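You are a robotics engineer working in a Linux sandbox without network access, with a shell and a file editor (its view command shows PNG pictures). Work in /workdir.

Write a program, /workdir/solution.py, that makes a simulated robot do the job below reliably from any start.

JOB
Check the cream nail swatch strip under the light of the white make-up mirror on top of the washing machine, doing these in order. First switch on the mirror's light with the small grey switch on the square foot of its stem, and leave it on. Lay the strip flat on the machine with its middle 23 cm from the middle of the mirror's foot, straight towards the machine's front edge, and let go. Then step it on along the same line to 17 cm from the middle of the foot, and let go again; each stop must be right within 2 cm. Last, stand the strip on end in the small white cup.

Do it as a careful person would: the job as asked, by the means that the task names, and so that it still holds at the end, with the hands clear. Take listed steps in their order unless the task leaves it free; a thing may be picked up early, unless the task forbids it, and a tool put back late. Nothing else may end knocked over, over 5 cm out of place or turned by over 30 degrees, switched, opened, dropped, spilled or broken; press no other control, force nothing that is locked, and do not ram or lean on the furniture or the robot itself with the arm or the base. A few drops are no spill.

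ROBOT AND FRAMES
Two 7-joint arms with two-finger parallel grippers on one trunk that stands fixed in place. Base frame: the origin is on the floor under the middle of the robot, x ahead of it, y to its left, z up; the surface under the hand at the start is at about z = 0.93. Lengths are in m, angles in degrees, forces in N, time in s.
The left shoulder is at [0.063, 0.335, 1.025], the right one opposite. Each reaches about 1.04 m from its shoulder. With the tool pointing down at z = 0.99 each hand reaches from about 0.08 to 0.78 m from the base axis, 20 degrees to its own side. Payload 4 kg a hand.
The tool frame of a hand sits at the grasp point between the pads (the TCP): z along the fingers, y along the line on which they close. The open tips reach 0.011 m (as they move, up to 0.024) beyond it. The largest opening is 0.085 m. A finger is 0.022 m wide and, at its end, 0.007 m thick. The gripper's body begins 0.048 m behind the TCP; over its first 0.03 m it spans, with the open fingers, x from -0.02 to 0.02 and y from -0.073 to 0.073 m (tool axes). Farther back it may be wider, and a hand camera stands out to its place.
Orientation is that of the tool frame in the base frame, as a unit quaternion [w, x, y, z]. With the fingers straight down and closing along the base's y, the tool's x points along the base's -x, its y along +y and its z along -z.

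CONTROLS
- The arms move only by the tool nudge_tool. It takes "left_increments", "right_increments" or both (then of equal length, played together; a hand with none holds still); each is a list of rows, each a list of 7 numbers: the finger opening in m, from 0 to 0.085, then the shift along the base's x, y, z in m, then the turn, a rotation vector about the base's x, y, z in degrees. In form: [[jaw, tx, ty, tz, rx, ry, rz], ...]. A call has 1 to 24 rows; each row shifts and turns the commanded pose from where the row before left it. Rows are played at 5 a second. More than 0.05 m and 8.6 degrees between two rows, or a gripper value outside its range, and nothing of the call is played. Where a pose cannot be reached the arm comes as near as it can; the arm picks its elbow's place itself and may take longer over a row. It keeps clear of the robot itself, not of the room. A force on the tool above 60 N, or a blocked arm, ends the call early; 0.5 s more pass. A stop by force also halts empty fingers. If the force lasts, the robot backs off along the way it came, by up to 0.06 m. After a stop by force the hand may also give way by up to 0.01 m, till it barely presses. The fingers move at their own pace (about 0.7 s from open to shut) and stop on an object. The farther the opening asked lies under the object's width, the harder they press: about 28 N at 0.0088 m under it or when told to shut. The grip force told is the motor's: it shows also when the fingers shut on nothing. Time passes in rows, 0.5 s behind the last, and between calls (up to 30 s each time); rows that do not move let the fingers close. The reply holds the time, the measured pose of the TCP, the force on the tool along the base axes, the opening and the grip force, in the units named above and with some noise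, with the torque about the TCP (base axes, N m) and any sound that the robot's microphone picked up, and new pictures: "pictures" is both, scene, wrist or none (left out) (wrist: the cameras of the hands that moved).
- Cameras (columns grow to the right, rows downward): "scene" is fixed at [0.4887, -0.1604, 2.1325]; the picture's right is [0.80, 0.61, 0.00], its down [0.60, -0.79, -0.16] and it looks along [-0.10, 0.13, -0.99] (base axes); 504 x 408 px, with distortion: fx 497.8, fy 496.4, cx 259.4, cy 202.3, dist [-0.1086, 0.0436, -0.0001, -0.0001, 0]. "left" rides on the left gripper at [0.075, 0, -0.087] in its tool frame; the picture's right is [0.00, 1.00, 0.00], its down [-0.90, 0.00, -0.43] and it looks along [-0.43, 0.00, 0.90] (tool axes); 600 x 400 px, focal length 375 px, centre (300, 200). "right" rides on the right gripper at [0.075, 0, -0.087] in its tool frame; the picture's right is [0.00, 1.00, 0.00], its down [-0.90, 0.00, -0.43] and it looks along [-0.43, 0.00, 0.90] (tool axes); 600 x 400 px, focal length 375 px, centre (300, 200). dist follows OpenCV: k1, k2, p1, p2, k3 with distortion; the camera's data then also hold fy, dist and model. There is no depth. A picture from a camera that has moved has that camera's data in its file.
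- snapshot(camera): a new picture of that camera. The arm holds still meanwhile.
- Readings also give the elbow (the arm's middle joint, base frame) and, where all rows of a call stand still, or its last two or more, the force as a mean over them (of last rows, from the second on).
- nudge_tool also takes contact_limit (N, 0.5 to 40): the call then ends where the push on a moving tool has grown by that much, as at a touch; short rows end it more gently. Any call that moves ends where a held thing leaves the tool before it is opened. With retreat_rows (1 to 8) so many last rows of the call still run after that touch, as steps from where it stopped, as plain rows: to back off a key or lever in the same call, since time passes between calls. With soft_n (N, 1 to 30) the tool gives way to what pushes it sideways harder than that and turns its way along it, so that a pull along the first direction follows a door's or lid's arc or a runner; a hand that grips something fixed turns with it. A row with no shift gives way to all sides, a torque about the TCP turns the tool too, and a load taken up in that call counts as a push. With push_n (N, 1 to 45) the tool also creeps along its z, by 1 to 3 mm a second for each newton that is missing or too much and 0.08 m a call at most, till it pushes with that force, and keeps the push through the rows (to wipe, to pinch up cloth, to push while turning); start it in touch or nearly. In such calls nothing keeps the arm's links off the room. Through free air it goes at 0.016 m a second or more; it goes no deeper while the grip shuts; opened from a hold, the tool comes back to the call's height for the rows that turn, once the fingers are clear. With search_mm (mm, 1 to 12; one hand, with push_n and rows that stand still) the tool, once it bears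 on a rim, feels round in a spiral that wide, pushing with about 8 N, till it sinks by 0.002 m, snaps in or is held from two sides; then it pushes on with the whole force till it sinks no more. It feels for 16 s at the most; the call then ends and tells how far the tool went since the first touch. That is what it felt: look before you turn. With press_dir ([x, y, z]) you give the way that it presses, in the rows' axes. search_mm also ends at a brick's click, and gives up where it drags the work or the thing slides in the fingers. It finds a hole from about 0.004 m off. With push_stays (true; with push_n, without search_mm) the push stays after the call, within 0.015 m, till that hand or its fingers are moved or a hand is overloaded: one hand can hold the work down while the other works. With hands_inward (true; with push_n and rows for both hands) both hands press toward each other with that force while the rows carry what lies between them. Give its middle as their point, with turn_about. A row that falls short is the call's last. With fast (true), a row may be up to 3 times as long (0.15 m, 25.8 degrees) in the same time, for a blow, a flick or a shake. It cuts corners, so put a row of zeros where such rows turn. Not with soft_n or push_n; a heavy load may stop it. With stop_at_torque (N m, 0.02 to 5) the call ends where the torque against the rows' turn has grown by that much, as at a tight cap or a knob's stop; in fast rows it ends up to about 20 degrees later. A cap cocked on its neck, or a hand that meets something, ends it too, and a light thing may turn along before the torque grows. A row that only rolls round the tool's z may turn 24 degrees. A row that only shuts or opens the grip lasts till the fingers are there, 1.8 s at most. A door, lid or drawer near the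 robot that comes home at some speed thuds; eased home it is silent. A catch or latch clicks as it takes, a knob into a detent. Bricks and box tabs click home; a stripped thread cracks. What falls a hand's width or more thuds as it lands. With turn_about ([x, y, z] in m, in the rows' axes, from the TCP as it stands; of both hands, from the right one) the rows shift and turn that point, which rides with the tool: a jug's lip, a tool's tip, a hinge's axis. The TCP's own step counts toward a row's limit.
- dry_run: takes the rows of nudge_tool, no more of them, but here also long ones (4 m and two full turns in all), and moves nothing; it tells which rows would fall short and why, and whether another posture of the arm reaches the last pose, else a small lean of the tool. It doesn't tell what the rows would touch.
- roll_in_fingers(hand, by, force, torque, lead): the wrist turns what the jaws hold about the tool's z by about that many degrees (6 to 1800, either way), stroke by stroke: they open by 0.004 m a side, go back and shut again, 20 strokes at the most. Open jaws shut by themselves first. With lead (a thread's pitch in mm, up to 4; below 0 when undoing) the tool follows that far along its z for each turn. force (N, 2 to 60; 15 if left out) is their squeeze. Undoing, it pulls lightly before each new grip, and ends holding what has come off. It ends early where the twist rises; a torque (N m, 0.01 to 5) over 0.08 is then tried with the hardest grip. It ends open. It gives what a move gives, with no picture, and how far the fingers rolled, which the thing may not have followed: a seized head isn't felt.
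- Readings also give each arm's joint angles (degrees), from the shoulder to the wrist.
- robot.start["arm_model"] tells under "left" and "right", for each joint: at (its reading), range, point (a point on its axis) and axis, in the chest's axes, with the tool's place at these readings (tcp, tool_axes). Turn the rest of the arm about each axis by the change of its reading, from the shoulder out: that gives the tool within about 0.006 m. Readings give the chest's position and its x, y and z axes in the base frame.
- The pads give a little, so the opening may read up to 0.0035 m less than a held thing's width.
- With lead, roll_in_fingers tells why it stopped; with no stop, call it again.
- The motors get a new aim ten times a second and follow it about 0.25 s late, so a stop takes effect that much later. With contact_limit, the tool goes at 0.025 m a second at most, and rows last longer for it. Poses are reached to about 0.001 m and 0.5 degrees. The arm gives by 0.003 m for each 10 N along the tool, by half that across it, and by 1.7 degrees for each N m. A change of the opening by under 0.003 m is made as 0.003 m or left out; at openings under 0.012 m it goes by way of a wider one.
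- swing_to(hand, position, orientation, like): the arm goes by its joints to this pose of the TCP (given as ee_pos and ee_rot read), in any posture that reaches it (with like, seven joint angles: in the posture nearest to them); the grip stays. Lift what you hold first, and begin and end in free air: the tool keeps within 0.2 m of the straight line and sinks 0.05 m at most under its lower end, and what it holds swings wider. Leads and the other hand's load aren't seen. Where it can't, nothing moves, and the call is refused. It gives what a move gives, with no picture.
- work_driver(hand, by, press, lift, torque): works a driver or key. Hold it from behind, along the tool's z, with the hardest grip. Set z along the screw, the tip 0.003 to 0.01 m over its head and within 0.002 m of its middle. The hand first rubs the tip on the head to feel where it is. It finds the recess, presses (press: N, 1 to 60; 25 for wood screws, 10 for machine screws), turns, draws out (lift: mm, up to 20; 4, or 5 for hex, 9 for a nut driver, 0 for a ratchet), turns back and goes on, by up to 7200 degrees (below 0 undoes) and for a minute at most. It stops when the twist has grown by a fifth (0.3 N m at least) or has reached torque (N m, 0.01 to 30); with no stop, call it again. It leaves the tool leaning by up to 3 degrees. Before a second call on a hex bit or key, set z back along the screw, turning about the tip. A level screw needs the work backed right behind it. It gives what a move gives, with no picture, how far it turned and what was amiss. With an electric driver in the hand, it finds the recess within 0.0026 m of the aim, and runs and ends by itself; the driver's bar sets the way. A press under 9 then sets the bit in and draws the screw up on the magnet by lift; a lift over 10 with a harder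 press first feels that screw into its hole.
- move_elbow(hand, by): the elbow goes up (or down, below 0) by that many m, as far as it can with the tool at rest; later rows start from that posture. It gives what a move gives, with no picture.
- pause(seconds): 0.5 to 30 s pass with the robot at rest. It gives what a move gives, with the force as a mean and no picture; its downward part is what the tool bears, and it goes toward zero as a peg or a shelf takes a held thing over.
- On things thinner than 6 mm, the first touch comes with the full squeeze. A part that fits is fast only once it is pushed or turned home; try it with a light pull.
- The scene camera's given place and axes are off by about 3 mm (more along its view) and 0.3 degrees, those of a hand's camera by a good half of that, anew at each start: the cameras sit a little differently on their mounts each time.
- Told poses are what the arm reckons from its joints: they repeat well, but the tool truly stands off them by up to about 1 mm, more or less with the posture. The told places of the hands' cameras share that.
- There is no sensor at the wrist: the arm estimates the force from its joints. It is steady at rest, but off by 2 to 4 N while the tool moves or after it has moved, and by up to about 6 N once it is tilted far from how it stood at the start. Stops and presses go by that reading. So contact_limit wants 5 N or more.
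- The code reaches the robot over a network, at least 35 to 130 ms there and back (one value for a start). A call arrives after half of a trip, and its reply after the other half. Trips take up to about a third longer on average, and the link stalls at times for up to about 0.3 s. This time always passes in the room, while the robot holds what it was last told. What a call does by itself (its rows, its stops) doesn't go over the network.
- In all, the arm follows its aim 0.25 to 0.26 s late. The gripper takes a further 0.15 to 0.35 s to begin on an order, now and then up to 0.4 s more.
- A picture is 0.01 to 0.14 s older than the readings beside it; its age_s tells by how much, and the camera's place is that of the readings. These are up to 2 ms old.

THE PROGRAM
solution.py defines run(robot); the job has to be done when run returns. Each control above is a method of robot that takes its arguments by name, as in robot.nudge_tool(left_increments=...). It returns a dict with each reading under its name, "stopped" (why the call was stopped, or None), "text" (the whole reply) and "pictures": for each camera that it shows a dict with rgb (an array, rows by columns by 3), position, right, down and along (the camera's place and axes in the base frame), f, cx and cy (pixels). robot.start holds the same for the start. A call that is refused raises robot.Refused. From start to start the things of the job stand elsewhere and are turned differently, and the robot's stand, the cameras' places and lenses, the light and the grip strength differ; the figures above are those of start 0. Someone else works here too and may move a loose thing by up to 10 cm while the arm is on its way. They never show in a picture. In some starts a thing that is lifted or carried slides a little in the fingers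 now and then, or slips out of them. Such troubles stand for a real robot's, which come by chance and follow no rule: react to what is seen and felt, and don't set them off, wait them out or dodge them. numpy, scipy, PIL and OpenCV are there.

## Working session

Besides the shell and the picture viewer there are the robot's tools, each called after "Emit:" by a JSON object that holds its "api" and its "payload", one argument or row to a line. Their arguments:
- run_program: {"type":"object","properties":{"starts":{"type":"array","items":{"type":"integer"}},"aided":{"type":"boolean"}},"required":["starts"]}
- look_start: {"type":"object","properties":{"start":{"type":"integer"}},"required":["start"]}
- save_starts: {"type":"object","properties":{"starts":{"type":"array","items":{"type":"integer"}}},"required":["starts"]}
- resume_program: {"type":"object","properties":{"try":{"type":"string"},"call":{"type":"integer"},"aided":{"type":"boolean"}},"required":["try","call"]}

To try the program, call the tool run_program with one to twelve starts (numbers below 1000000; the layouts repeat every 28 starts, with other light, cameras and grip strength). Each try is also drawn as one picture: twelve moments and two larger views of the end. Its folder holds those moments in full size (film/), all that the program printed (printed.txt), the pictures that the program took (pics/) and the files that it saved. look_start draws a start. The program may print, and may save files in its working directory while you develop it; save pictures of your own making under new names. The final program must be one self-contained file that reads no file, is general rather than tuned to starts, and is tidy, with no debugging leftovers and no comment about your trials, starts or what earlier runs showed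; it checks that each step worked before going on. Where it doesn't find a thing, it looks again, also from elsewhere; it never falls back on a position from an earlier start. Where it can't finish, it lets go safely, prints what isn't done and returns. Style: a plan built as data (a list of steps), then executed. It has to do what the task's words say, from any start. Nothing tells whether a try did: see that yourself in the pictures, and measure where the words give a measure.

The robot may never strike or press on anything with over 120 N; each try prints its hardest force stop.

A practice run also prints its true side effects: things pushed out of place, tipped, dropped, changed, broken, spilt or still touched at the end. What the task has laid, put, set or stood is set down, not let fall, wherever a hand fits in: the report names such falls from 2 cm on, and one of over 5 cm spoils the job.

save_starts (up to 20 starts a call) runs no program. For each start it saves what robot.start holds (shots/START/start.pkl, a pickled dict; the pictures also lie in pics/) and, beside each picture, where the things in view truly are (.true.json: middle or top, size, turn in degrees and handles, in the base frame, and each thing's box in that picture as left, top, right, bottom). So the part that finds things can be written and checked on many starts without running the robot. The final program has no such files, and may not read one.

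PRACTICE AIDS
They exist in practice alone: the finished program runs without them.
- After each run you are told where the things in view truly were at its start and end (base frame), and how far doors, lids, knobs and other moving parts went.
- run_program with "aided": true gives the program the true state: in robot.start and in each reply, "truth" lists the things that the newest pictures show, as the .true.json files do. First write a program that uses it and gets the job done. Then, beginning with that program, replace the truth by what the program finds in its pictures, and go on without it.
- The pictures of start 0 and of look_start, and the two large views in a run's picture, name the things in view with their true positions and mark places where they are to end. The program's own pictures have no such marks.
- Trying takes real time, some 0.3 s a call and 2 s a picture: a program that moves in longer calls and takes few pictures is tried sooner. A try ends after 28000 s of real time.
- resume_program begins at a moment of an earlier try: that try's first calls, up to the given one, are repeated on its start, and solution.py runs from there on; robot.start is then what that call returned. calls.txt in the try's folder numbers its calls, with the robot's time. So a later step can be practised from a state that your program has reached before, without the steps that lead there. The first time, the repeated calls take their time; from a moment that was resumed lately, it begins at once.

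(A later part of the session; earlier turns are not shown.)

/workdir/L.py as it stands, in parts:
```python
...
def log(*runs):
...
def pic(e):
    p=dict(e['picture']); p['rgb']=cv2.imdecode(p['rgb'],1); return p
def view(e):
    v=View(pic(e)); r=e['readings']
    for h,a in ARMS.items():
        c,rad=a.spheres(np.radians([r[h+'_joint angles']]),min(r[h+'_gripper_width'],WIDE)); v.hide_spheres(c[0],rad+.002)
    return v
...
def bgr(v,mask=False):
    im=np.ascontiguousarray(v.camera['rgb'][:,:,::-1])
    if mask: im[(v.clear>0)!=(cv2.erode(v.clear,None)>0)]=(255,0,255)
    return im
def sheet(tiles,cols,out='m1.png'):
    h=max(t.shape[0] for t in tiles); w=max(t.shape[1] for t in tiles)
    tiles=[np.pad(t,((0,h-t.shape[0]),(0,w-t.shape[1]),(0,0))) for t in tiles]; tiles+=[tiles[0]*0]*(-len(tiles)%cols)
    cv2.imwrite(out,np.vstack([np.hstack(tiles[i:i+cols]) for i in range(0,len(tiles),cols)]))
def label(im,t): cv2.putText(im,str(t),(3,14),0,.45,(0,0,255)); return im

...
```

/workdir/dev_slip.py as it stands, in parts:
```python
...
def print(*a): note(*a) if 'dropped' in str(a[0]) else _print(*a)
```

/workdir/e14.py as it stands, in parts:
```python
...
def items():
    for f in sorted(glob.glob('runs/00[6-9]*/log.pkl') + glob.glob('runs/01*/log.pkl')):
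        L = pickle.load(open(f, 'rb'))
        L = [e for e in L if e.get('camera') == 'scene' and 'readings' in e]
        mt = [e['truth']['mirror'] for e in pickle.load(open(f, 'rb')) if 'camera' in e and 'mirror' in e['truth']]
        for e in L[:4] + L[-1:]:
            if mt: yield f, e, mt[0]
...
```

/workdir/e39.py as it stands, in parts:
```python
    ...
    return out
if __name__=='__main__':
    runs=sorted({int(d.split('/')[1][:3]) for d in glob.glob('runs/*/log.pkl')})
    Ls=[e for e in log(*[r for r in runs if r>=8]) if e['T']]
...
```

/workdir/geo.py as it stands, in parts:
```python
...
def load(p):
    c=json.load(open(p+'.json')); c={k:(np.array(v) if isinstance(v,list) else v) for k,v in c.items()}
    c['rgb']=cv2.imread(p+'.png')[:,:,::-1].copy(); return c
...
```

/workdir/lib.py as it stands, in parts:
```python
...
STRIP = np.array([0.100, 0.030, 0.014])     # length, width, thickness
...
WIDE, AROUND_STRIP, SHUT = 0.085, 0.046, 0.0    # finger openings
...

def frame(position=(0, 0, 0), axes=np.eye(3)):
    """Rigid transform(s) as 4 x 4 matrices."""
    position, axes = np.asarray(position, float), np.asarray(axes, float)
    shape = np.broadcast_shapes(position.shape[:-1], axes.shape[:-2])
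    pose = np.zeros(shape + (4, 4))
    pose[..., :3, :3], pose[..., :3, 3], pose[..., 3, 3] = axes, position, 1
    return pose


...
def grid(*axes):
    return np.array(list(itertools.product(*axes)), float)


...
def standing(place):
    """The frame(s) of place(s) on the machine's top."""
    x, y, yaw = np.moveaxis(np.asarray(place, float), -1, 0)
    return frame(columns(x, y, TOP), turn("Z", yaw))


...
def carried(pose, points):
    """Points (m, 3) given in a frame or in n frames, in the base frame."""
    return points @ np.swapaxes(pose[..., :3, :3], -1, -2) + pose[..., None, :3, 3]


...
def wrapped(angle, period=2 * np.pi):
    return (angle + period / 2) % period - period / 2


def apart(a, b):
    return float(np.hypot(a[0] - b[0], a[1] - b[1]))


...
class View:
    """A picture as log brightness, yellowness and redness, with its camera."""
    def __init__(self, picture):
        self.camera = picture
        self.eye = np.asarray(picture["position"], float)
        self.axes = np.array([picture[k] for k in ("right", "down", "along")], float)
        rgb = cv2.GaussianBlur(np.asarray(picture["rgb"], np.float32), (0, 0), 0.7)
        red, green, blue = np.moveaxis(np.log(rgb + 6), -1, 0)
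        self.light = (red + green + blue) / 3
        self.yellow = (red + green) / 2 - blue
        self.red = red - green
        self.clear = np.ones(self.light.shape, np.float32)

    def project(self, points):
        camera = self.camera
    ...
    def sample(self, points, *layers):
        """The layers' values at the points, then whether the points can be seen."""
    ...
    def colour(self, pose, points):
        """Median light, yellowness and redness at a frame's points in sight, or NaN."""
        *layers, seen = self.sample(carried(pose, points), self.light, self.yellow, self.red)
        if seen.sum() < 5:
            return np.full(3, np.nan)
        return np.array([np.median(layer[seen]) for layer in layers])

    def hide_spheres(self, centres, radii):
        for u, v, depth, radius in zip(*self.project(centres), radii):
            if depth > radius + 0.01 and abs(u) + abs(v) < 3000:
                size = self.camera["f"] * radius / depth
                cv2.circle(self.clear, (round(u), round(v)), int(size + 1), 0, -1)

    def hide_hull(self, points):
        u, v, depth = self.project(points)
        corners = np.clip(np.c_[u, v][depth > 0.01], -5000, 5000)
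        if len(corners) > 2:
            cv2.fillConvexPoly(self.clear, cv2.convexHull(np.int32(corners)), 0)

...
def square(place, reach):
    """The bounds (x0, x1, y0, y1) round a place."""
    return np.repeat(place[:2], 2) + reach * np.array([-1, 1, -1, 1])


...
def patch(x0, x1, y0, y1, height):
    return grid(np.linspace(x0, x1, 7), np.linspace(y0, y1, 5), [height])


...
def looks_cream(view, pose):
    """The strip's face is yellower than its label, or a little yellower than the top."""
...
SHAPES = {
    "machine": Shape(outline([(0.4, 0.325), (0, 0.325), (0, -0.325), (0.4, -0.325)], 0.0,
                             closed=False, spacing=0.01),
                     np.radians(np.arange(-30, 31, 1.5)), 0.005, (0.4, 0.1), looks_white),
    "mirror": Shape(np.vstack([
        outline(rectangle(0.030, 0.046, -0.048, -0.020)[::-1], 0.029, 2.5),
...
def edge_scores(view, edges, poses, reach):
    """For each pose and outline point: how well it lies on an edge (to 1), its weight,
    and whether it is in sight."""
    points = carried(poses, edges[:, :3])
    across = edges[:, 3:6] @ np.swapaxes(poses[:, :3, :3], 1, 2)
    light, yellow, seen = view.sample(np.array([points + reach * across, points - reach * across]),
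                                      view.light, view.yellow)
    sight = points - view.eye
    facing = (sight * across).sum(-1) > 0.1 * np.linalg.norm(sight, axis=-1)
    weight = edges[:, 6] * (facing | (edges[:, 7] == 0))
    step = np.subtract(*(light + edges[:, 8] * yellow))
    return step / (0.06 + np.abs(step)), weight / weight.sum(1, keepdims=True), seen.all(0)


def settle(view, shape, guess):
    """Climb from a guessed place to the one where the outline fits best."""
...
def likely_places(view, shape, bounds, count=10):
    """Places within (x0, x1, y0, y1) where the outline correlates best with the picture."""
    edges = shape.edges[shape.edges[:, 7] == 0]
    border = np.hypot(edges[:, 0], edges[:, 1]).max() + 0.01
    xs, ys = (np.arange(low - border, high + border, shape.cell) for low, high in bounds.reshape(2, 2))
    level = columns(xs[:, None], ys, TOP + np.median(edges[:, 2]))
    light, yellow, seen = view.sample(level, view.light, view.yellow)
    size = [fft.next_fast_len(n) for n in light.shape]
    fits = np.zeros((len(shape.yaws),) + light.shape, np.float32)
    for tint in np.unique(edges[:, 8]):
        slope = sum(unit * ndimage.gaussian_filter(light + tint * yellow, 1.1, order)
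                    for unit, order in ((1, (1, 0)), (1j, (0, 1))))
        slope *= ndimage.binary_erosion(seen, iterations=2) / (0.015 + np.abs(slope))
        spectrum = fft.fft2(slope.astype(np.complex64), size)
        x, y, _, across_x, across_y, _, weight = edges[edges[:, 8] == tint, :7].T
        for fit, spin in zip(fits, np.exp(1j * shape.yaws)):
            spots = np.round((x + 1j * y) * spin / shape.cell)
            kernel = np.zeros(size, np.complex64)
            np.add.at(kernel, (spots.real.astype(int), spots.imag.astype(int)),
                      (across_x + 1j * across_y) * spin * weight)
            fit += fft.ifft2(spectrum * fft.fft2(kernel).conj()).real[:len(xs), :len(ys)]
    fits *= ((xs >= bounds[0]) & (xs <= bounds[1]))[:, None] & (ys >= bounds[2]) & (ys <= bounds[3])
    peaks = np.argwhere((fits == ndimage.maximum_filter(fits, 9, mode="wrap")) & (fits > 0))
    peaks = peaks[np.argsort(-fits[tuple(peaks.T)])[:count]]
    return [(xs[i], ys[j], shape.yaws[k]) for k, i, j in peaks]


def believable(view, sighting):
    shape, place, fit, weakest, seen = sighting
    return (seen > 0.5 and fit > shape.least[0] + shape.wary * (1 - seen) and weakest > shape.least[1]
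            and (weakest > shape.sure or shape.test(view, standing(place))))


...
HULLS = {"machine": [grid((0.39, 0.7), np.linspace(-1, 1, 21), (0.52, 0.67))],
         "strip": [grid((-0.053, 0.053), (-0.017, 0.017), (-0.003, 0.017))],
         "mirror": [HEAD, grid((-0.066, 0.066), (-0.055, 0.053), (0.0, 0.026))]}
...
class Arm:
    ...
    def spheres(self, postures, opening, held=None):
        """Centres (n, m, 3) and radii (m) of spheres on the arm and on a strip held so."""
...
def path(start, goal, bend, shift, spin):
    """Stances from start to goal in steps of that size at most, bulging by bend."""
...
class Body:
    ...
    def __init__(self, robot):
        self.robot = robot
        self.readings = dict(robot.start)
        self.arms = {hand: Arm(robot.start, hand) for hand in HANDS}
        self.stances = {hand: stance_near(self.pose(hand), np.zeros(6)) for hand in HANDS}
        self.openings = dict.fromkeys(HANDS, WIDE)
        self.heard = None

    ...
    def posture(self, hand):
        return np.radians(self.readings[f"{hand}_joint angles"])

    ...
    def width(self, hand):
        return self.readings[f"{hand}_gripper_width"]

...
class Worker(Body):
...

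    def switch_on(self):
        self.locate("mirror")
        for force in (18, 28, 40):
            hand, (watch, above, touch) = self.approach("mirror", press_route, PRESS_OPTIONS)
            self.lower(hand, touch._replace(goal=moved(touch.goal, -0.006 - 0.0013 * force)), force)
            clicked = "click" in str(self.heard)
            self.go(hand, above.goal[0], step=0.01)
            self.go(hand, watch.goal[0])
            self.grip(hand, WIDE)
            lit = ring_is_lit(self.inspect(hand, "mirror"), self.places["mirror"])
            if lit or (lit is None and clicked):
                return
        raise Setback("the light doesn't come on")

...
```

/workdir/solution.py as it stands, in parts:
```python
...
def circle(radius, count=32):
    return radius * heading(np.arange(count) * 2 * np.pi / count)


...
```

```bash
cd /workdir && cat e30.py e37.py; grep -n "HULLS =" -A3 src_v1/2_see.py; python brief.py 22 2814 2824
```

```text
from L import *
Ls=[e for e in log(16) if e['start'] in('17','21','12')]
byid={e['id']:e for e in Ls}
ids=sys.argv[1:]
tiles=[]
for i in ids:
    e=byid[i]; v=view(e)
    if 'mirror' in e['places']:
        for pts in HULLS['mirror']: v.hide_hull(carried(standing(e['places']['mirror']),pts))
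    im=bgr(v,True); s=e['T'].get('nail swatch')
    if s:
        for d in (0,np.pi):
            g=np.r_[s['centre'][:2],np.radians(s['yaw']-90)+d]
            r=settle(v,SHAPES['strip'],g)
            pose=standing(r.place)
            face = v.colour(pose, patch(-0.005, 0.042, -0.008, 0.008, STRIP[2]))
            lab = v.colour(pose, patch(-0.04, -0.02, -0.008, 0.008, STRIP[2]))
            beside = v.colour(pose,grid(np.linspace(-0.005, 0.042, 7), (-0.038, -0.03, 0.03, 0.038), [0]))
            print(i,s['centre'],s['yaw'],s['tilt'],r.place.round(3),'fit %.2f weak %.2f seen %.2f'%r[2:],believable(v,r),looks_cream(v,pose),(face-lab).round(3),(face-beside).round(3))
    tiles.append(label(im,i))
sheet(tiles,3)
import json,cv2,numpy as np,glob
from L import *
def V(s,n):
    f=glob.glob(f'runs/021_start{s}/pics/{n:03d}_*.png')[0]
    p=json.load(open(f[:-3]+'json')); p['rgb']=cv2.imread(f)[...,::-1]; return View(p)
tiles=[]
for s,n,name,g in (('2809',92,'cup',(.534,.099,0)),('2814',119,'cup',(.564,.261,0)),('2814',23,'strip',(.544,-.283,0)),('2814',34,'strip',(.544,-.283,0)),('2824',88,'strip',(.51,.111,0)),('2824',94,'strip',(.51,.111,0))):
    v=V(s,n); im=bgr(v).copy()
    for d in ((0,np.pi) if name=='strip' else (0,)):
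        r=settle(v,SHAPES[name],np.add(g,(0,0,d))); pose=standing(r.place)
        extra=[v.colour(pose, ring(radius, CUP_HEIGHT)).round(2) for radius in (0.016, 0.029)] if name=='cup' else ''
        print(s,n,name,r.place.round(3),'fit %.2f weak %.2f seen %.2f'%r[2:],believable(v,r),SHAPES[name].test(v,pose),extra)
    tiles.append(label(cv2.resize(im,(480,320)),f'{s}:{n}'))
sheet(tiles,3)
238:HULLS = {"machine": [grid((0.37, 0.7), np.linspace(-1, 1, 21), (0.52, 0.67))],
239-         "mirror": [np.vstack([head_rim(0.097, -0.012), head_rim(0.097, 0.012)]),
240-                    grid((-0.062, 0.062), (-0.05, 0.058), (0.0, 0.026))]}
241-
== runs/022_start2814
3:Cright,1.0472,0.8727 5:mirror 0.2 e[3.6 2.1] lit False 9:low 0.0261 14:mirror 0.4 e[3.9 2.4] lit True DONE
 15:Cright,0.,0.2618,0.,0.,0. 17:ROM THE MIRROR'S FOOT: THE STRIP ISN'T WHERE IT WAS EXPECTED 27:Cright,0.,0.2618,0.,0.,0. 29:ROM THE MIRROR'S FOOT: THE STRIP ISN'T WHERE IT WAS EXPECTED 47:LAY THE STRIP 23 CM FROM THE MIRROR'S FOOT: NOT FOUND: STRIP 50:Cright,0.,0.2618,0.,0.,0. 52:ROM THE MIRROR'S FOOT: THE STRIP ISN'T WHERE IT WAS EXPECTED 58:Cright,0.,0.2618,0.,0.,0. 60:ROM THE MIRROR'S FOOT: THE STRIP ISN'T WHERE IT WAS EXPECTED 78:LAY THE STRIP 23 CM FROM THE MIRROR'S FOOT: NOT FOUND: STRIP 81:Cright,0.,0.5236,0.,0.,0. 83:strip 0.0 e[2.2 0.2] 96:strip 0.0 e[2. 0.2] DONE
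 98:Cright,0.,0.5236,-0.02,0.,0. 100:strip 0.2 e[1.8 0.2] 113:strip 0.2 e[1.7 0.6] DONE
 115:Cleft,0.,0.6981,-0.039,0.,-0.6981,-3.1416,-0.06 115:Cleft,0.,0.6981,-0.039,0.,-0.6981,-3.1416,-0.06 119:strip 0.4 e[-2.9 -1.1] 126:Cleft,-0.6981,-3.1416,-0.06 129:STRIP ON END IN THE CUP: THE CUP ISN'T WHERE IT WAS EXPECTED 139:Cleft,0.,0.8378,-0.039,0.,-0.3491,-3.1416,-0.06 139:Cleft,0.,0.8378,-0.039,0.,-0.3491,-3.1416,-0.06 141:strip 0.6 e[-3.6 -0.9] 144:LEFT('strip' 146:LEFT('strip' 146:Cleft,0.,0.8378,-0.039,0.,-0.3491,-3.1416,-0.06 149:strip 4.4 e[-2.9 -1.5] 156:Cleft,0.3491,3.1416,-0.06 159:cup 0.0 e[ 1.8 -0.2] 163:low 0.0062 169:incup True DONE
== runs/022_start2824
3:Cright,1.0472,0.8727 5:mirror 0.2 e[2.6 0.4] lit False 9:low 0.0265 14:mirror 0.2 e[2.4 0.7] lit True DONE
 15:Cleft,0.,0.2618,0.,0.,0. 20:strip 0.0 e[-3.  2.3] 24:LEFT('strip' 26:LEFT('strip' 26:Cleft,0.,0.2618,0.,0.,0. 29:strip -1.2 e[-2.7 2. ] 42:strip 1.4 e[-3.5 2.8] DONE
 44:Cleft,0.,0.5236,0.,0.,0. 46:strip 1.3 e[-4.  2.8] 59:strip 0.8 e[-4.1 1.9] DONE
 61:Cright,0.,0.8378,-0.039,0.,1.7453,3.1416,-0.06 61:Cright,0.,0.8378,-0.039,0.,1.7453,3.1416,-0.06 65:strip 0.8 e[-0. -1.1] 72:Cright,1.7453,3.1416,-0.06 76:cup 0.0 e[-0.8 2.3] 84:incup True DONE
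```

```bash
cd /workdir && cat > e41.py <<'E'
from L import *
Ls={e['id']:e for e in log(22)}
tiles=[]
for i in ('22/2814:17','22/2814:29','22/2814:83','22/2814:96'):
    e=Ls[i]; v=view(e); s=e['T']['nail swatch']; im=bgr(v)
    for d in (0,np.pi):
        r=settle(v,SHAPES['strip'],np.r_[s['centre'][:2],np.radians(s['yaw']-90)+d])
        print(i,r.place.round(3),'fit %.2f weak %.2f seen %.2f'%r[2:],believable(v,r),looks_cream(v,standing(r.place)), (im.min(2)>=250).mean().round(2), im.reshape(-1,3).mean(0).round())
    tiles.append(label(im.copy(),i))
sheet(tiles,2)
E
python e41.py
```

```text
22/2814:17 [ 0.545 -0.283  0.   ] fit 0.27 weak -0.43 seen 1.00 False False 0.44 [205. 214. 220.]
22/2814:17 [ 0.545 -0.282  3.166] fit 0.20 weak -0.42 seen 1.00 False False 0.44 [205. 214. 220.]
22/2814:29 [ 0.546 -0.283 -0.018] fit 0.39 weak -0.11 seen 1.00 False True 0.26 [196. 208. 215.]
22/2814:29 [ 0.541 -0.283  3.123] fit 0.27 weak -0.25 seen 1.00 False False 0.26 [196. 208. 215.]
22/2814:83 [ 0.546 -0.283  0.   ] fit 0.78 weak 0.65 seen 1.00 True True 0.1 [186. 202. 210.]
22/2814:83 [ 0.547 -0.283  3.138] fit 0.56 weak 0.20 seen 1.00 False False 0.1 [186. 202. 210.]
22/2814:96 [0.447 0.043 0.   ] fit 0.84 weak 0.81 seen 1.00 True True 0.03 [185. 203. 209.]
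22/2814:96 [0.448 0.043 3.142] fit 0.65 weak 0.52 seen 1.00 False False 0.03 [185. 203. 209.]
```

View /workdir/m1.png

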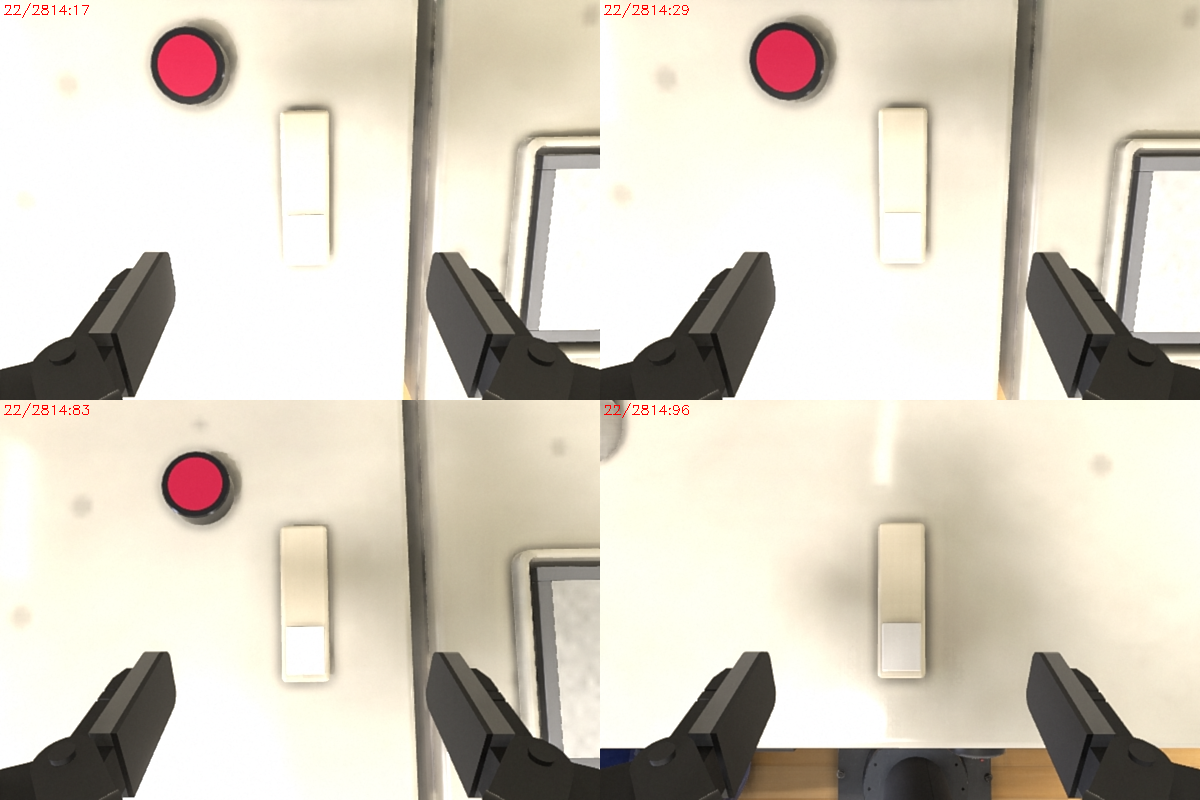

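```bash
cd /workdir && cat > e42.py <<'E'
# strip / mirror / cup detection on logged pictures at several exposures; usage: e42.py LIBNAME OUT [gains]
import sys,importlib,pickle,glob,cv2,numpy as np,multiprocessing as mp,os
lib=importlib.import_module(sys.argv[1]); globals().update({k:v for k,v in vars(lib).items() if not k.startswith('__')})
import L
GAINS=[float(g) for g in sys.argv[3:]] or [1,1.12,1.25]
def mk(e,g):
    p=L.pic(e); p['rgb']=np.uint8(np.clip(p['rgb']*g,0,255)); v=View(p); r=e['readings']
    for h,a in L.ARMS.items():
        c,rad=a.spheres(np.radians([r[h+'_joint angles']]),min(r[h+'_gripper_width'],WIDE)); v.hide_spheres(c[0],rad+.002)
    for n in ('machine','mirror'):
        if n=='mirror' or e['kind']!='close':
            for pts in HULLS[n]: v.hide_hull(carried(standing(e['pl'][n]),pts))
    return v
def job(e):
    out=[]; s=e['T'].get('nail swatch')
    b=np.repeat(e['pl']['machine'][:2], 2) + (0.0, 0.6, -0.38, 0.315)
    if e['kind']=='close': b=np.clip(square(e['pl']['strip'],0.13),b[[0,0,2,2]],b[[1,1,3,3]])
    shape=SHAPES['strip']
    for g in GAINS:
        v=mk(e,g); C=[]
        for p in likely_places(v,shape,b):
            r=settle(v,shape,p)
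            if not ((b[::2] < r.place[:2]) & (r.place[:2] < b[1::2])).all() or r.seen<.5: continue
            if any(apart(r.place,e['truth'][k])<.03 for k in('cup','pot') if k in e['truth']): continue
            pose=standing(r.place)
            C.append(dict(place=r.place,fit=r.fit,weak=r.weakest,seen=r.seen,d=apart(r.place,s['centre']) if s else 9,
               dyaw=abs(np.degrees(wrapped(r.place[2]-np.radians(s['yaw']-90),np.pi))) if s else 99,
               face=v.colour(pose, patch(-0.005, 0.042, -0.008, 0.008, STRIP[2])),lab=v.colour(pose, patch(-0.04, -0.02, -0.008, 0.008, STRIP[2])),
               beside=v.colour(pose,grid(np.linspace(-0.005, 0.042, 7), (-0.038, -0.03, 0.03, 0.038), [0])),cream=looks_cream(v,pose),ok=believable(v,r)))
        vis=s and s['tilt']<10 and s['centre'][2]<.94 and settle(v,shape,np.r_[s['centre'][:2],np.radians(s['yaw']-90)]).seen>.7 and (e['kind']!='close' or apart(s['centre'],e['pl']['strip'])<.12)
        out.append(dict(id=e['id'],kind=e['kind'],g=g,vis=bool(vis),C=C,burnt=(v.camera['rgb'].min(2)>=250).mean()))
    return out
if __name__=='__main__':
    if not os.path.exists('e42_set.pkl'):
        runs=sorted({int(d.split('/')[1][:3]) for d in glob.glob('runs/*/log.pkl')})
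        Ls=[e for e in L.log(*[r for r in runs if r>=8]) if e['T']]
        keep=[];seen=set()
        for i,e in enumerate(Ls):
            e['pl']=e['places'] if e['places'] else Ls[i+1]['places']
            if not {'machine','mirror'}<=set(e['pl']) or e['held'] is not None: continue
            s=e['T'].get('nail swatch'); st=e['stack']
            if e['camera']=='scene': e['kind']='scene'
            elif 'look' in st: e['kind']='lookout'
            elif 'inspect' in st and 'switch_on' not in st and 'stop' not in st and 'strip' in e['pl']: e['kind']='close'
            else: continue
            k=(e['start'],e['camera'],tuple(np.round(np.array(e['picture']['position'])/.03)),s and tuple(np.round(np.array(s['centre'])/.03)))
            if k in seen: continue
            seen.add(k); keep.append(e)
        pickle.dump(keep,open('e42_set.pkl','wb'))
    keep=pickle.load(open('e42_set.pkl','rb'))
    print(len(keep),{k:sum(e['kind']==k for e in keep) for k in('scene','lookout','close')},flush=True)
    with mp.Pool(2) as P: R=sum(P.map(job,keep,4),[])
    pickle.dump(R,open(sys.argv[2],'wb'))
E
cat > e43.py <<'E'
import pickle,sys,numpy as np
for f in sys.argv[1:]:
    R=pickle.load(open(f,'rb')); print(f)
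    for kind in('scene','lookout','close'):
        for g in sorted({r['g'] for r in R}):
            S=[r for r in R if r['kind']==kind and r['g']==g]; good=bad=miss=0; B=[];M=[];E=[]
            for r in S:
                ok=[c for c in r['C'] if c['ok']]; c=max(ok,key=lambda c:c['fit']+c['weak']/2,default=None)
                if c and c['d']>.06: bad+=1; B.append(r['id'])
                elif r['vis']:
                    if c and c['d']<.012 and c['dyaw']<8: good+=1; E.append(c['d'])
                    elif c: bad+=1; B.append(r['id']+'~')
                    else: miss+=1; M.append(r['id'])
            print(f'  {kind:8} g{g:<5} good {good} miss {miss} false {bad} err95 {np.percentile(E,95)*1000:.1f}',B[:5],M[:6] if g==1 else '')
E
export OMP_NUM_THREADS=1; cp lib.py libA.py; time python e42.py libA A.pkl; python e43.py A.pkl
```

```text
670 {'scene': 239, 'lookout': 77, 'close': 354}
A.pkl
  scene    g1     good 103 miss 2 false 3 err95 9.8 ['11/73:64~', '11/73:97~', '12/78:74'] ['11/73:3', '14/120:3']
  scene    g1.12  good 83 miss 18 false 9 err95 10.2 ['8/21:3', '11/73:64~', '11/73:97~', '12/78:74', '14/120:28~'] 
  scene    g1.25  good 49 miss 41 false 28 err95 9.9 ['8/21:3', '8/5:3~', '9/31:3', '9/31:14', '9/31:21'] 
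  lookout  g1     good 7 miss 4 false 0 err95 3.5 [] ['16/17:23', '16/17:25', '22/2814:23', '22/2814:25']
  lookout  g1.12  good 4 miss 7 false 0 err95 3.2 [] 
  lookout  g1.25  good 1 miss 9 false 1 err95 2.5 ['16/17:25'] 
  close    g1     good 287 miss 3 false 0 err95 3.9 [] ['16/17:17', '16/17:27', '22/2814:17']
  close    g1.12  good 271 miss 17 false 2 err95 3.9 ['12/76:52~', '12/78:30~'] 
  close    g1.25  good 234 miss 56 false 0 err95 4.2 [] 
real	8m48.028s
user	16m43.884s
sys	0m27.167s
```

```bash
cd /workdir && python - <<'E'
s=open('libA.py').read()
s=s.replace('''        self.red = red - green
''','''        self.red = red - green
        # Glare washes the colour out.
        self.coloured = np.clip((254 - rgb.max(-1)) / 8, 0, 1)
''')
s=s.replace('''    light, yellow, seen = view.sample(np.array([points + reach * across, points - reach * across]),
                                      view.light, view.yellow)
''','''    light, yellow, coloured, seen = view.sample(
        np.array([points + reach * across, points - reach * across]), view.light, view.yellow, view.coloured)
''')
s=s.replace("step = np.subtract(*(light + edges[:, 8] * yellow))","step = np.subtract(*(light + edges[:, 8] * coloured.min(0) * yellow))")
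s=s.replace('''    light, yellow, seen = view.sample(level, view.light, view.yellow)
''','''    light, yellow, coloured, seen = view.sample(level, view.light, view.yellow, view.coloured)
    light, yellow = (ndimage.gaussian_filter(layer, 1.1, (1, 0)) + 1j * ndimage.gaussian_filter(layer, 1.1, (0, 1))
                     for layer in (light, yellow))
    yellow *= ndimage.minimum_filter(coloured, 3)
''')
s=s.replace('''        slope = sum(unit * ndimage.gaussian_filter(light + tint * yellow, 1.1, order)
                    for unit, order in ((1, (1, 0)), (1j, (0, 1))))
''','''        slope = light + tint * yellow
''')
open('libB.py','w').write(s)
E
cat > e44.py <<'E'
# quick: fit at the true place only, for several libs and gains
import sys,importlib,pickle,numpy as np,L,multiprocessing as mp
libs=[importlib.import_module(n) for n in sys.argv[1:]]
keep=pickle.load(open('e42_set.pkl','rb'))
def job(e):
    s=e['T'].get('nail swatch'); out=[]
    if not s or s['tilt']>10 or s['centre'][2]>.94: return out
    p0=L.pic(e); base=L.view(e)
    for pts in L.HULLS['mirror']: base.hide_hull(L.carried(L.standing(e['pl']['mirror']),pts))
    for g in (1,1.12,1.25):
        p=dict(p0); p['rgb']=np.uint8(np.clip(p['rgb']*g,0,255)); row=[]
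        for lib in libs:
            v=lib.View(p); v.clear=base.clear
            r=max((lib.settle(v,lib.SHAPES['strip'],np.r_[s['centre'][:2],np.radians(s['yaw']-90)+d]) for d in (0,np.pi)),key=lambda r:r.fit+r.weakest/2)
            face=v.colour(L.standing(r.place), L.patch(-0.005, 0.042, -0.008, 0.008, L.STRIP[2]))
            row.append((r.fit,r.weakest,r.seen,lib.believable(v,r),L.apart(r.place,s['centre']),face[0]))
        out.append((e['id'],e['kind'],g,np.array(row,float)))
    return out
with mp.Pool(2) as P: R=sum(P.map(job,keep,8),[])
pickle.dump(R,open('e44.pkl','wb'))
np.set_printoptions(precision=2,suppress=True,linewidth=150)
for kind in('scene','lookout','close'):
    for g in (1,1.12,1.25):
        A=np.array([r[3] for r in R if r[1]==kind and r[2]==g and r[3][0,2]>.7])
        print(kind,g,len(A),'fit p2',np.percentile(A[:,:,0],2,0),'p10',np.percentile(A[:,:,0],10,0),'med',np.median(A[:,:,0],0),'fit<.5',(A[:,:,0]<.5).sum(0),'not believed',(A[:,:,3]==0).sum(0))
for r in R:
    if r[2]==1 and r[3][0,2]>.7 and (r[3][:,3]==0).any(): print(r[:2],*r[3])
E
export OMP_NUM_THREADS=1; time python e44.py libA libB
```

```text
scene 1 107 fit p2 [0.57 0.6 ] p10 [0.66 0.66] med [0.73 0.73] fit<.5 [2 0] not believed [2 2]
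scene 1.12 106 fit p2 [0.12 0.55] p10 [0.37 0.6 ] med [0.7  0.71] fit<.5 [24  2] not believed [21  4]
scene 1.25 108 fit p2 [0.12 0.37] p10 [0.18 0.41] med [0.45 0.62] fit<.5 [58 24] not believed [55 33]
lookout 1 11 fit p2 [0.16 0.55] p10 [0.41 0.58] med [0.59 0.63] fit<.5 [4 0] not believed [3 2]
lookout 1.12 10 fit p2 [0.2  0.38] p10 [0.24 0.46] med [0.37 0.57] fit<.5 [6 2] not believed [6 4]
lookout 1.25 10 fit p2 [0.14 0.18] p10 [0.2  0.29] med [0.37 0.47] fit<.5 [9 6] not believed [9 8]
close 1 290 fit p2 [0.69 0.55] p10 [0.76 0.74] med [0.82 0.81] fit<.5 [2 2] not believed [3 6]
close 1.12 290 fit p2 [0.42 0.5 ] p10 [0.64 0.63] med [0.81 0.8 ] fit<.5 [14  5] not believed [19 15]
close 1.25 290 fit p2 [0.2  0.43] p10 [0.38 0.53] med [0.78 0.76] fit<.5 [46 21] not believed [59 40]
('11/73:3', 'scene') [ 0.57 -0.18  1.    0.    0.01  5.3 ] [ 0.57 -0.18  1.    0.    0.01  5.3 ]
('12/78:30', 'close') [0.78 0.72 1.   1.   0.   5.34] [ 0.43 -0.1   1.    0.    0.    5.34]
('12/80:19', 'close') [0.8  0.77 1.   1.   0.   5.12] [0.51 0.09 1.   0.   0.   5.46]
('12/80:32', 'close') [0.82 0.74 1.   1.   0.   5.12] [0.54 0.14 1.   0.   0.   5.34]
('14/120:3', 'scene') [ 0.15 -0.02  1.    0.    0.01  5.51] [0.53 0.13 1.   0.   0.01 5.56]
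('15/8:18', 'close') [0.78 0.68 1.   1.   0.   5.22] [0.59 0.19 1.   0.   0.   5.33]
('16/17:17', 'close') [ 0.43 -0.02  1.    0.    0.01  5.5 ] [0.62 0.4  1.   1.   0.   5.47]
('16/17:23', 'lookout') [ 0.41 -0.2   1.    0.    0.    5.51] [0.66 0.56 1.   1.   0.   5.51]
('16/17:27', 'close') [0.51 0.38 0.83 0.   0.   5.56] [ 0.45 -0.01  0.89  0.    0.    5.54]
('22/2814:17', 'close') [ 0.27 -0.43  1.    0.    0.    5.56] [0.55 0.2  1.   0.   0.   5.56]
('22/2814:23', 'lookout') [0.41 0.1  0.73 0.   0.   5.55] [0.58 0.54 0.74 0.   0.   5.55]
('22/2814:25', 'lookout') [ 0.09 -0.35  1.    0.    0.    5.55] [0.55 0.37 1.   0.   0.   5.55]
real	0m37.084s
user	1m7.276s
sys	0m4.264s
```

```bash
cd /workdir && python - <<'E'
s=open('libB.py').read()
open('libC.py','w').write(s.replace("(254 - rgb.max(-1)) / 8","(250 - rgb.min(-1)) / 20"))
open('libD.py','w').write(s.replace("step = np.subtract(*(light + edges[:, 8] * coloured.min(0) * yellow))",
 "tint = edges[:, 8] * np.subtract(*yellow)\n    step = np.subtract(*light) + np.maximum(tint, tint * coloured.min(0))"))
open('libE.py','w').write(open('libD.py').read().replace("(254 - rgb.max(-1)) / 8","(250 - rgb.min(-1)) / 20"))
E
export OMP_NUM_THREADS=1; time python e44.py libA libB libC libD libE
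```

```text
scene 1 107 fit p2 [0.57 0.6  0.59 0.6  0.6 ] p10 [0.66 0.66 0.66 0.66 0.66] med [0.73 0.73 0.73 0.74 0.73] fit<.5 [2 0 1 0 1] not believed [2 2 2 2 2]
scene 1.12 106 fit p2 [0.12 0.55 0.35 0.6  0.42] p10 [0.37 0.6  0.53 0.65 0.56] med [0.7  0.71 0.7  0.73 0.7 ] fit<.5 [24  2 10  2  5] not believed [21  4  9  4  6]
scene 1.25 108 fit p2 [0.12 0.37 0.24 0.42 0.3 ] p10 [0.18 0.41 0.29 0.47 0.36] med [0.45 0.62 0.56 0.67 0.6 ] fit<.5 [58 24 48 14 40] not believed [55 33 50 31 43]
lookout 1 11 fit p2 [0.16 0.55 0.36 0.58 0.41] p10 [0.41 0.58 0.48 0.59 0.53] med [0.59 0.63 0.59 0.68 0.59] fit<.5 [4 0 3 0 1] not believed [3 2 2 1 2]
lookout 1.12 10 fit p2 [0.2  0.38 0.34 0.45 0.36] p10 [0.24 0.46 0.36 0.55 0.4 ] med [0.37 0.57 0.55 0.64 0.56] fit<.5 [6 2 4 1 4] not believed [6 4 6 4 5]
lookout 1.25 10 fit p2 [0.14 0.18 0.17 0.38 0.31] p10 [0.2  0.29 0.25 0.42 0.32] med [0.37 0.47 0.4  0.56 0.44] fit<.5 [9 6 9 3 7] not believed [9 8 8 6 8]
close 1 290 fit p2 [0.69 0.55 0.59 0.72 0.71] p10 [0.76 0.74 0.73 0.77 0.76] med [0.82 0.81 0.81 0.82 0.82] fit<.5 [2 2 2 0 0] not believed [3 6 2 2 2]
close 1.12 290 fit p2 [0.42 0.5  0.51 0.68 0.6 ] p10 [0.64 0.63 0.62 0.75 0.72] med [0.81 0.8  0.81 0.82 0.81] fit<.5 [14  5  6  1  2] not believed [19 15 16  3 12]
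close 1.25 290 fit p2 [0.2  0.43 0.38 0.53 0.48] p10 [0.38 0.53 0.52 0.68 0.6 ] med [0.78 0.76 0.77 0.8  0.79] fit<.5 [46 21 24  3  8] not believed [59 40 47 28 41]
('11/73:3', 'scene') [ 0.57 -0.18  1.    0.    0.01  5.3 ] [ 0.57 -0.18  1.    0.    0.01  5.3 ] [ 0.57 -0.18  1.    0.    0.01  5.3 ] [ 0.57 -0.18  1.    0.    0.01  5.3 ] [ 0.57 -0.18  1.    0.    0.01  5.3 ]
('12/78:30', 'close') [0.78 0.72 1.   1.   0.   5.34] [ 0.43 -0.1   1.    0.    0.    5.34] [0.5  0.09 1.   1.   0.   5.34] [0.78 0.72 1.   1.   0.   5.34] [0.78 0.72 1.   1.   0.   5.34]
('12/80:19', 'close') [0.8  0.77 1.   1.   0.   5.12] [0.51 0.09 1.   0.   0.   5.46] [0.79 0.75 1.   1.   0.   5.12] [0.8  0.77 1.   1.   0.   5.12] [0.8  0.77 1.   1.   0.   5.12]
('12/80:32', 'close') [0.82 0.74 1.   1.   0.   5.12] [0.54 0.14 1.   0.   0.   5.34] [0.76 0.6  1.   1.   0.   5.12] [0.82 0.74 1.   1.   0.   5.12] [0.82 0.74 1.   1.   0.   5.12]
('14/120:3', 'scene') [ 0.15 -0.02  1.    0.    0.01  5.51] [0.53 0.13 1.   0.   0.01 5.56] [0.36 0.1  1.   0.   0.01 5.56] [0.57 0.34 1.   0.   0.01 5.56] [0.4  0.04 1.   0.   0.01 5.56]
('15/8:18', 'close') [0.78 0.68 1.   1.   0.   5.22] [0.59 0.19 1.   0.   0.   5.33] [0.67 0.08 1.   1.   0.   5.22] [0.78 0.68 1.   1.   0.   5.22] [0.78 0.68 1.   1.   0.   5.22]
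('16/17:17', 'close') [ 0.43 -0.02  1.    0.    0.01  5.5 ] [0.62 0.4  1.   1.   0.   5.47] [ 0.59 -0.01  1.    1.    0.01  5.5 ] [0.76 0.72 1.   1.   0.   5.47] [0.62 0.01 1.   1.   0.01 5.5 ]
('16/17:23', 'lookout') [ 0.41 -0.2   1.    0.    0.    5.51] [0.66 0.56 1.   1.   0.   5.51] [ 0.51 -0.09  1.    1.    0.    5.51] [0.72 0.59 1.   1.   0.   5.51] [ 0.53 -0.04  1.    1.    0.    5.51]
('16/17:27', 'close') [0.51 0.38 0.83 0.   0.   5.56] [ 0.45 -0.01  0.89  0.    0.    5.54] [0.45 0.33 0.9  0.   0.   5.54] [0.59 0.38 0.89 0.   0.   5.54] [0.55 0.47 0.83 0.   0.   5.56]
('22/2814:17', 'close') [ 0.27 -0.43  1.    0.    0.    5.56] [0.55 0.2  1.   0.   0.   5.56] [0.54 0.21 1.   0.   0.   5.56] [0.64 0.5  1.   0.   0.   5.56] [0.6  0.45 1.   0.   0.   5.56]
('22/2814:23', 'lookout') [0.41 0.1  0.73 0.   0.   5.55] [0.58 0.54 0.74 0.   0.   5.55] [0.48 0.35 0.73 0.   0.   5.55] [0.68 0.64 0.74 1.   0.   5.55] [0.56 0.45 0.74 0.   0.   5.55]
('22/2814:25', 'lookout') [ 0.09 -0.35  1.    0.    0.    5.55] [0.55 0.37 1.   0.   0.   5.55] [ 0.33 -0.03  1.    0.    0.    5.55] [0.65 0.55 1.   0.   0.   5.55] [0.38 0.11 1.   0.   0.   5.55]
real	1m30.837s
user	2m51.639s
sys	0m5.624s
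```

```bash
cd /workdir && export OMP_NUM_THREADS=1; time python e42.py libD D.pkl 1 1.12 1.25; python e43.py D.pkl
```

```text
670 {'scene': 239, 'lookout': 77, 'close': 354}
D.pkl
  scene    g1.0   good 103 miss 2 false 3 err95 9.9 ['11/73:64~', '11/73:97~', '12/78:74'] ['11/73:3', '14/120:3']
  scene    g1.12  good 100 miss 4 false 4 err95 10.4 ['11/73:64~', '11/73:97~', '12/78:74', '14/120:78'] 
  scene    g1.25  good 74 miss 26 false 14 err95 10.1 ['11/73:64~', '11/73:97~', '12/78:3~', '12/78:74', '16/17:3'] 
  lookout  g1.0   good 10 miss 1 false 0 err95 4.1 [] ['22/2814:25']
  lookout  g1.12  good 6 miss 4 false 2 err95 3.5 ['15/3:133', '22/2814:25'] 
  lookout  g1.25  good 4 miss 5 false 5 err95 3.6 ['15/3:131', '15/3:133', '16/17:25', '16/17:131', '22/2814:25'] 
  close    g1.0   good 288 miss 2 false 0 err95 3.9 [] ['16/17:27', '22/2814:17']
  close    g1.12  good 285 miss 4 false 1 err95 3.9 ['12/78:30~'] 
  close    g1.25  good 261 miss 23 false 6 err95 3.9 ['11/74:41~', '12/78:30~', '15/21:144~', '16/17:90~', '16/17:108~'] 
real	8m25.360s
user	16m7.059s
sys	0m24.924s
```

```bash
cd /workdir && md5sum solution.py final_v2.py && diff libA.py libD.py; cat > e45.py <<'E'
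import pickle,numpy as np,cv2,sys
R=pickle.load(open(sys.argv[1],'rb'))
rows=[]
for burnt in (False,True):
  row=[]
  for kind in ('scene','lookout','close'):
    S=[r for r in R if r['kind']==kind]
    F=[c for r in S for c in r['C'] if c['d']>.06 and (c['face'][0]>5.5)==burnt]
    T=[]
    for r in S:
        t=[c for c in r['C'] if c['d']<.012 and c['dyaw']<10]
        if r['vis'] and t:
            c=max(t,key=lambda c:c['fit']+c['weak']/2)
            if (c['face'][0]>5.5)==burnt: T.append(c)
    im=np.full((450,500,3),255,np.uint8)
    P=lambda x,y:(int((x-.3)/.7*500),int(450-(y+.3)/1.25*450))
    for x in np.arange(.3,1,.1): cv2.line(im,P(x,-.3),P(x,1),(220,)*3); cv2.putText(im,f'{x:.1f}',P(x,-.28),0,.4,(0,0,0))
    for y in np.arange(-.2,1,.1): cv2.line(im,P(.3,y),P(1,y),(220,)*3); cv2.putText(im,f'{y:.1f}',P(.3,y),0,.4,(0,0,0))
    cv2.putText(im,f'{"burnt" if burnt else "not burnt"} {kind}',(150,15),0,.6,(0,0,0))
    f=lambda r:r['fit']-.2*(1-r['seen'])
    for L,c,m in (([r for r in F if not r['cream']],(150,150,150),1),([r for r in F if r['cream']],(0,0,255),2),
                  ([r for r in T if r['cream']],(0,170,0),2),([r for r in T if not r['cream']],(255,0,0),4)):
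        for r in L: cv2.circle(im,P(f(r),r['weak']),m,c,-1 if m<4 else 1)
    row.append(im)
  rows.append(np.hstack(row))
cv2.imwrite('m1.png',np.vstack(rows))
E
python e45.py D.pkl
```

```text
a9546edea8969d75cf3390ac7160b9cf  solution.py
a9546edea8969d75cf3390ac7160b9cf  final_v2.py
122a123,124
>         # Glare washes the colour out.
>         self.coloured = np.clip((254 - rgb.max(-1)) / 8, 0, 1)
306,307c308,309
<     light, yellow, seen = view.sample(np.array([points + reach * across, points - reach * across]),
<                                       view.light, view.yellow)
---
>     light, yellow, coloured, seen = view.sample(
>         np.array([points + reach * across, points - reach * across]), view.light, view.yellow, view.coloured)
311c313,314
<     step = np.subtract(*(light + edges[:, 8] * yellow))
---
>     tint = edges[:, 8] * np.subtract(*yellow)
>     step = np.subtract(*light) + np.maximum(tint, tint * coloured.min(0))
346c349,352
<     light, yellow, seen = view.sample(level, view.light, view.yellow)
---
>     light, yellow, coloured, seen = view.sample(level, view.light, view.yellow, view.coloured)
>     light, yellow = (ndimage.gaussian_filter(layer, 1.1, (1, 0)) + 1j * ndimage.gaussian_filter(layer, 1.1, (0, 1))
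>                      for layer in (light, yellow))
>     yellow *= ndimage.minimum_filter(coloured, 3)
350,351c356
<         slope = sum(unit * ndimage.gaussian_filter(light + tint * yellow, 1.1, order)
<                     for unit, order in ((1, (1, 0)), (1j, (0, 1))))
---
>         slope = light + tint * yellow
```

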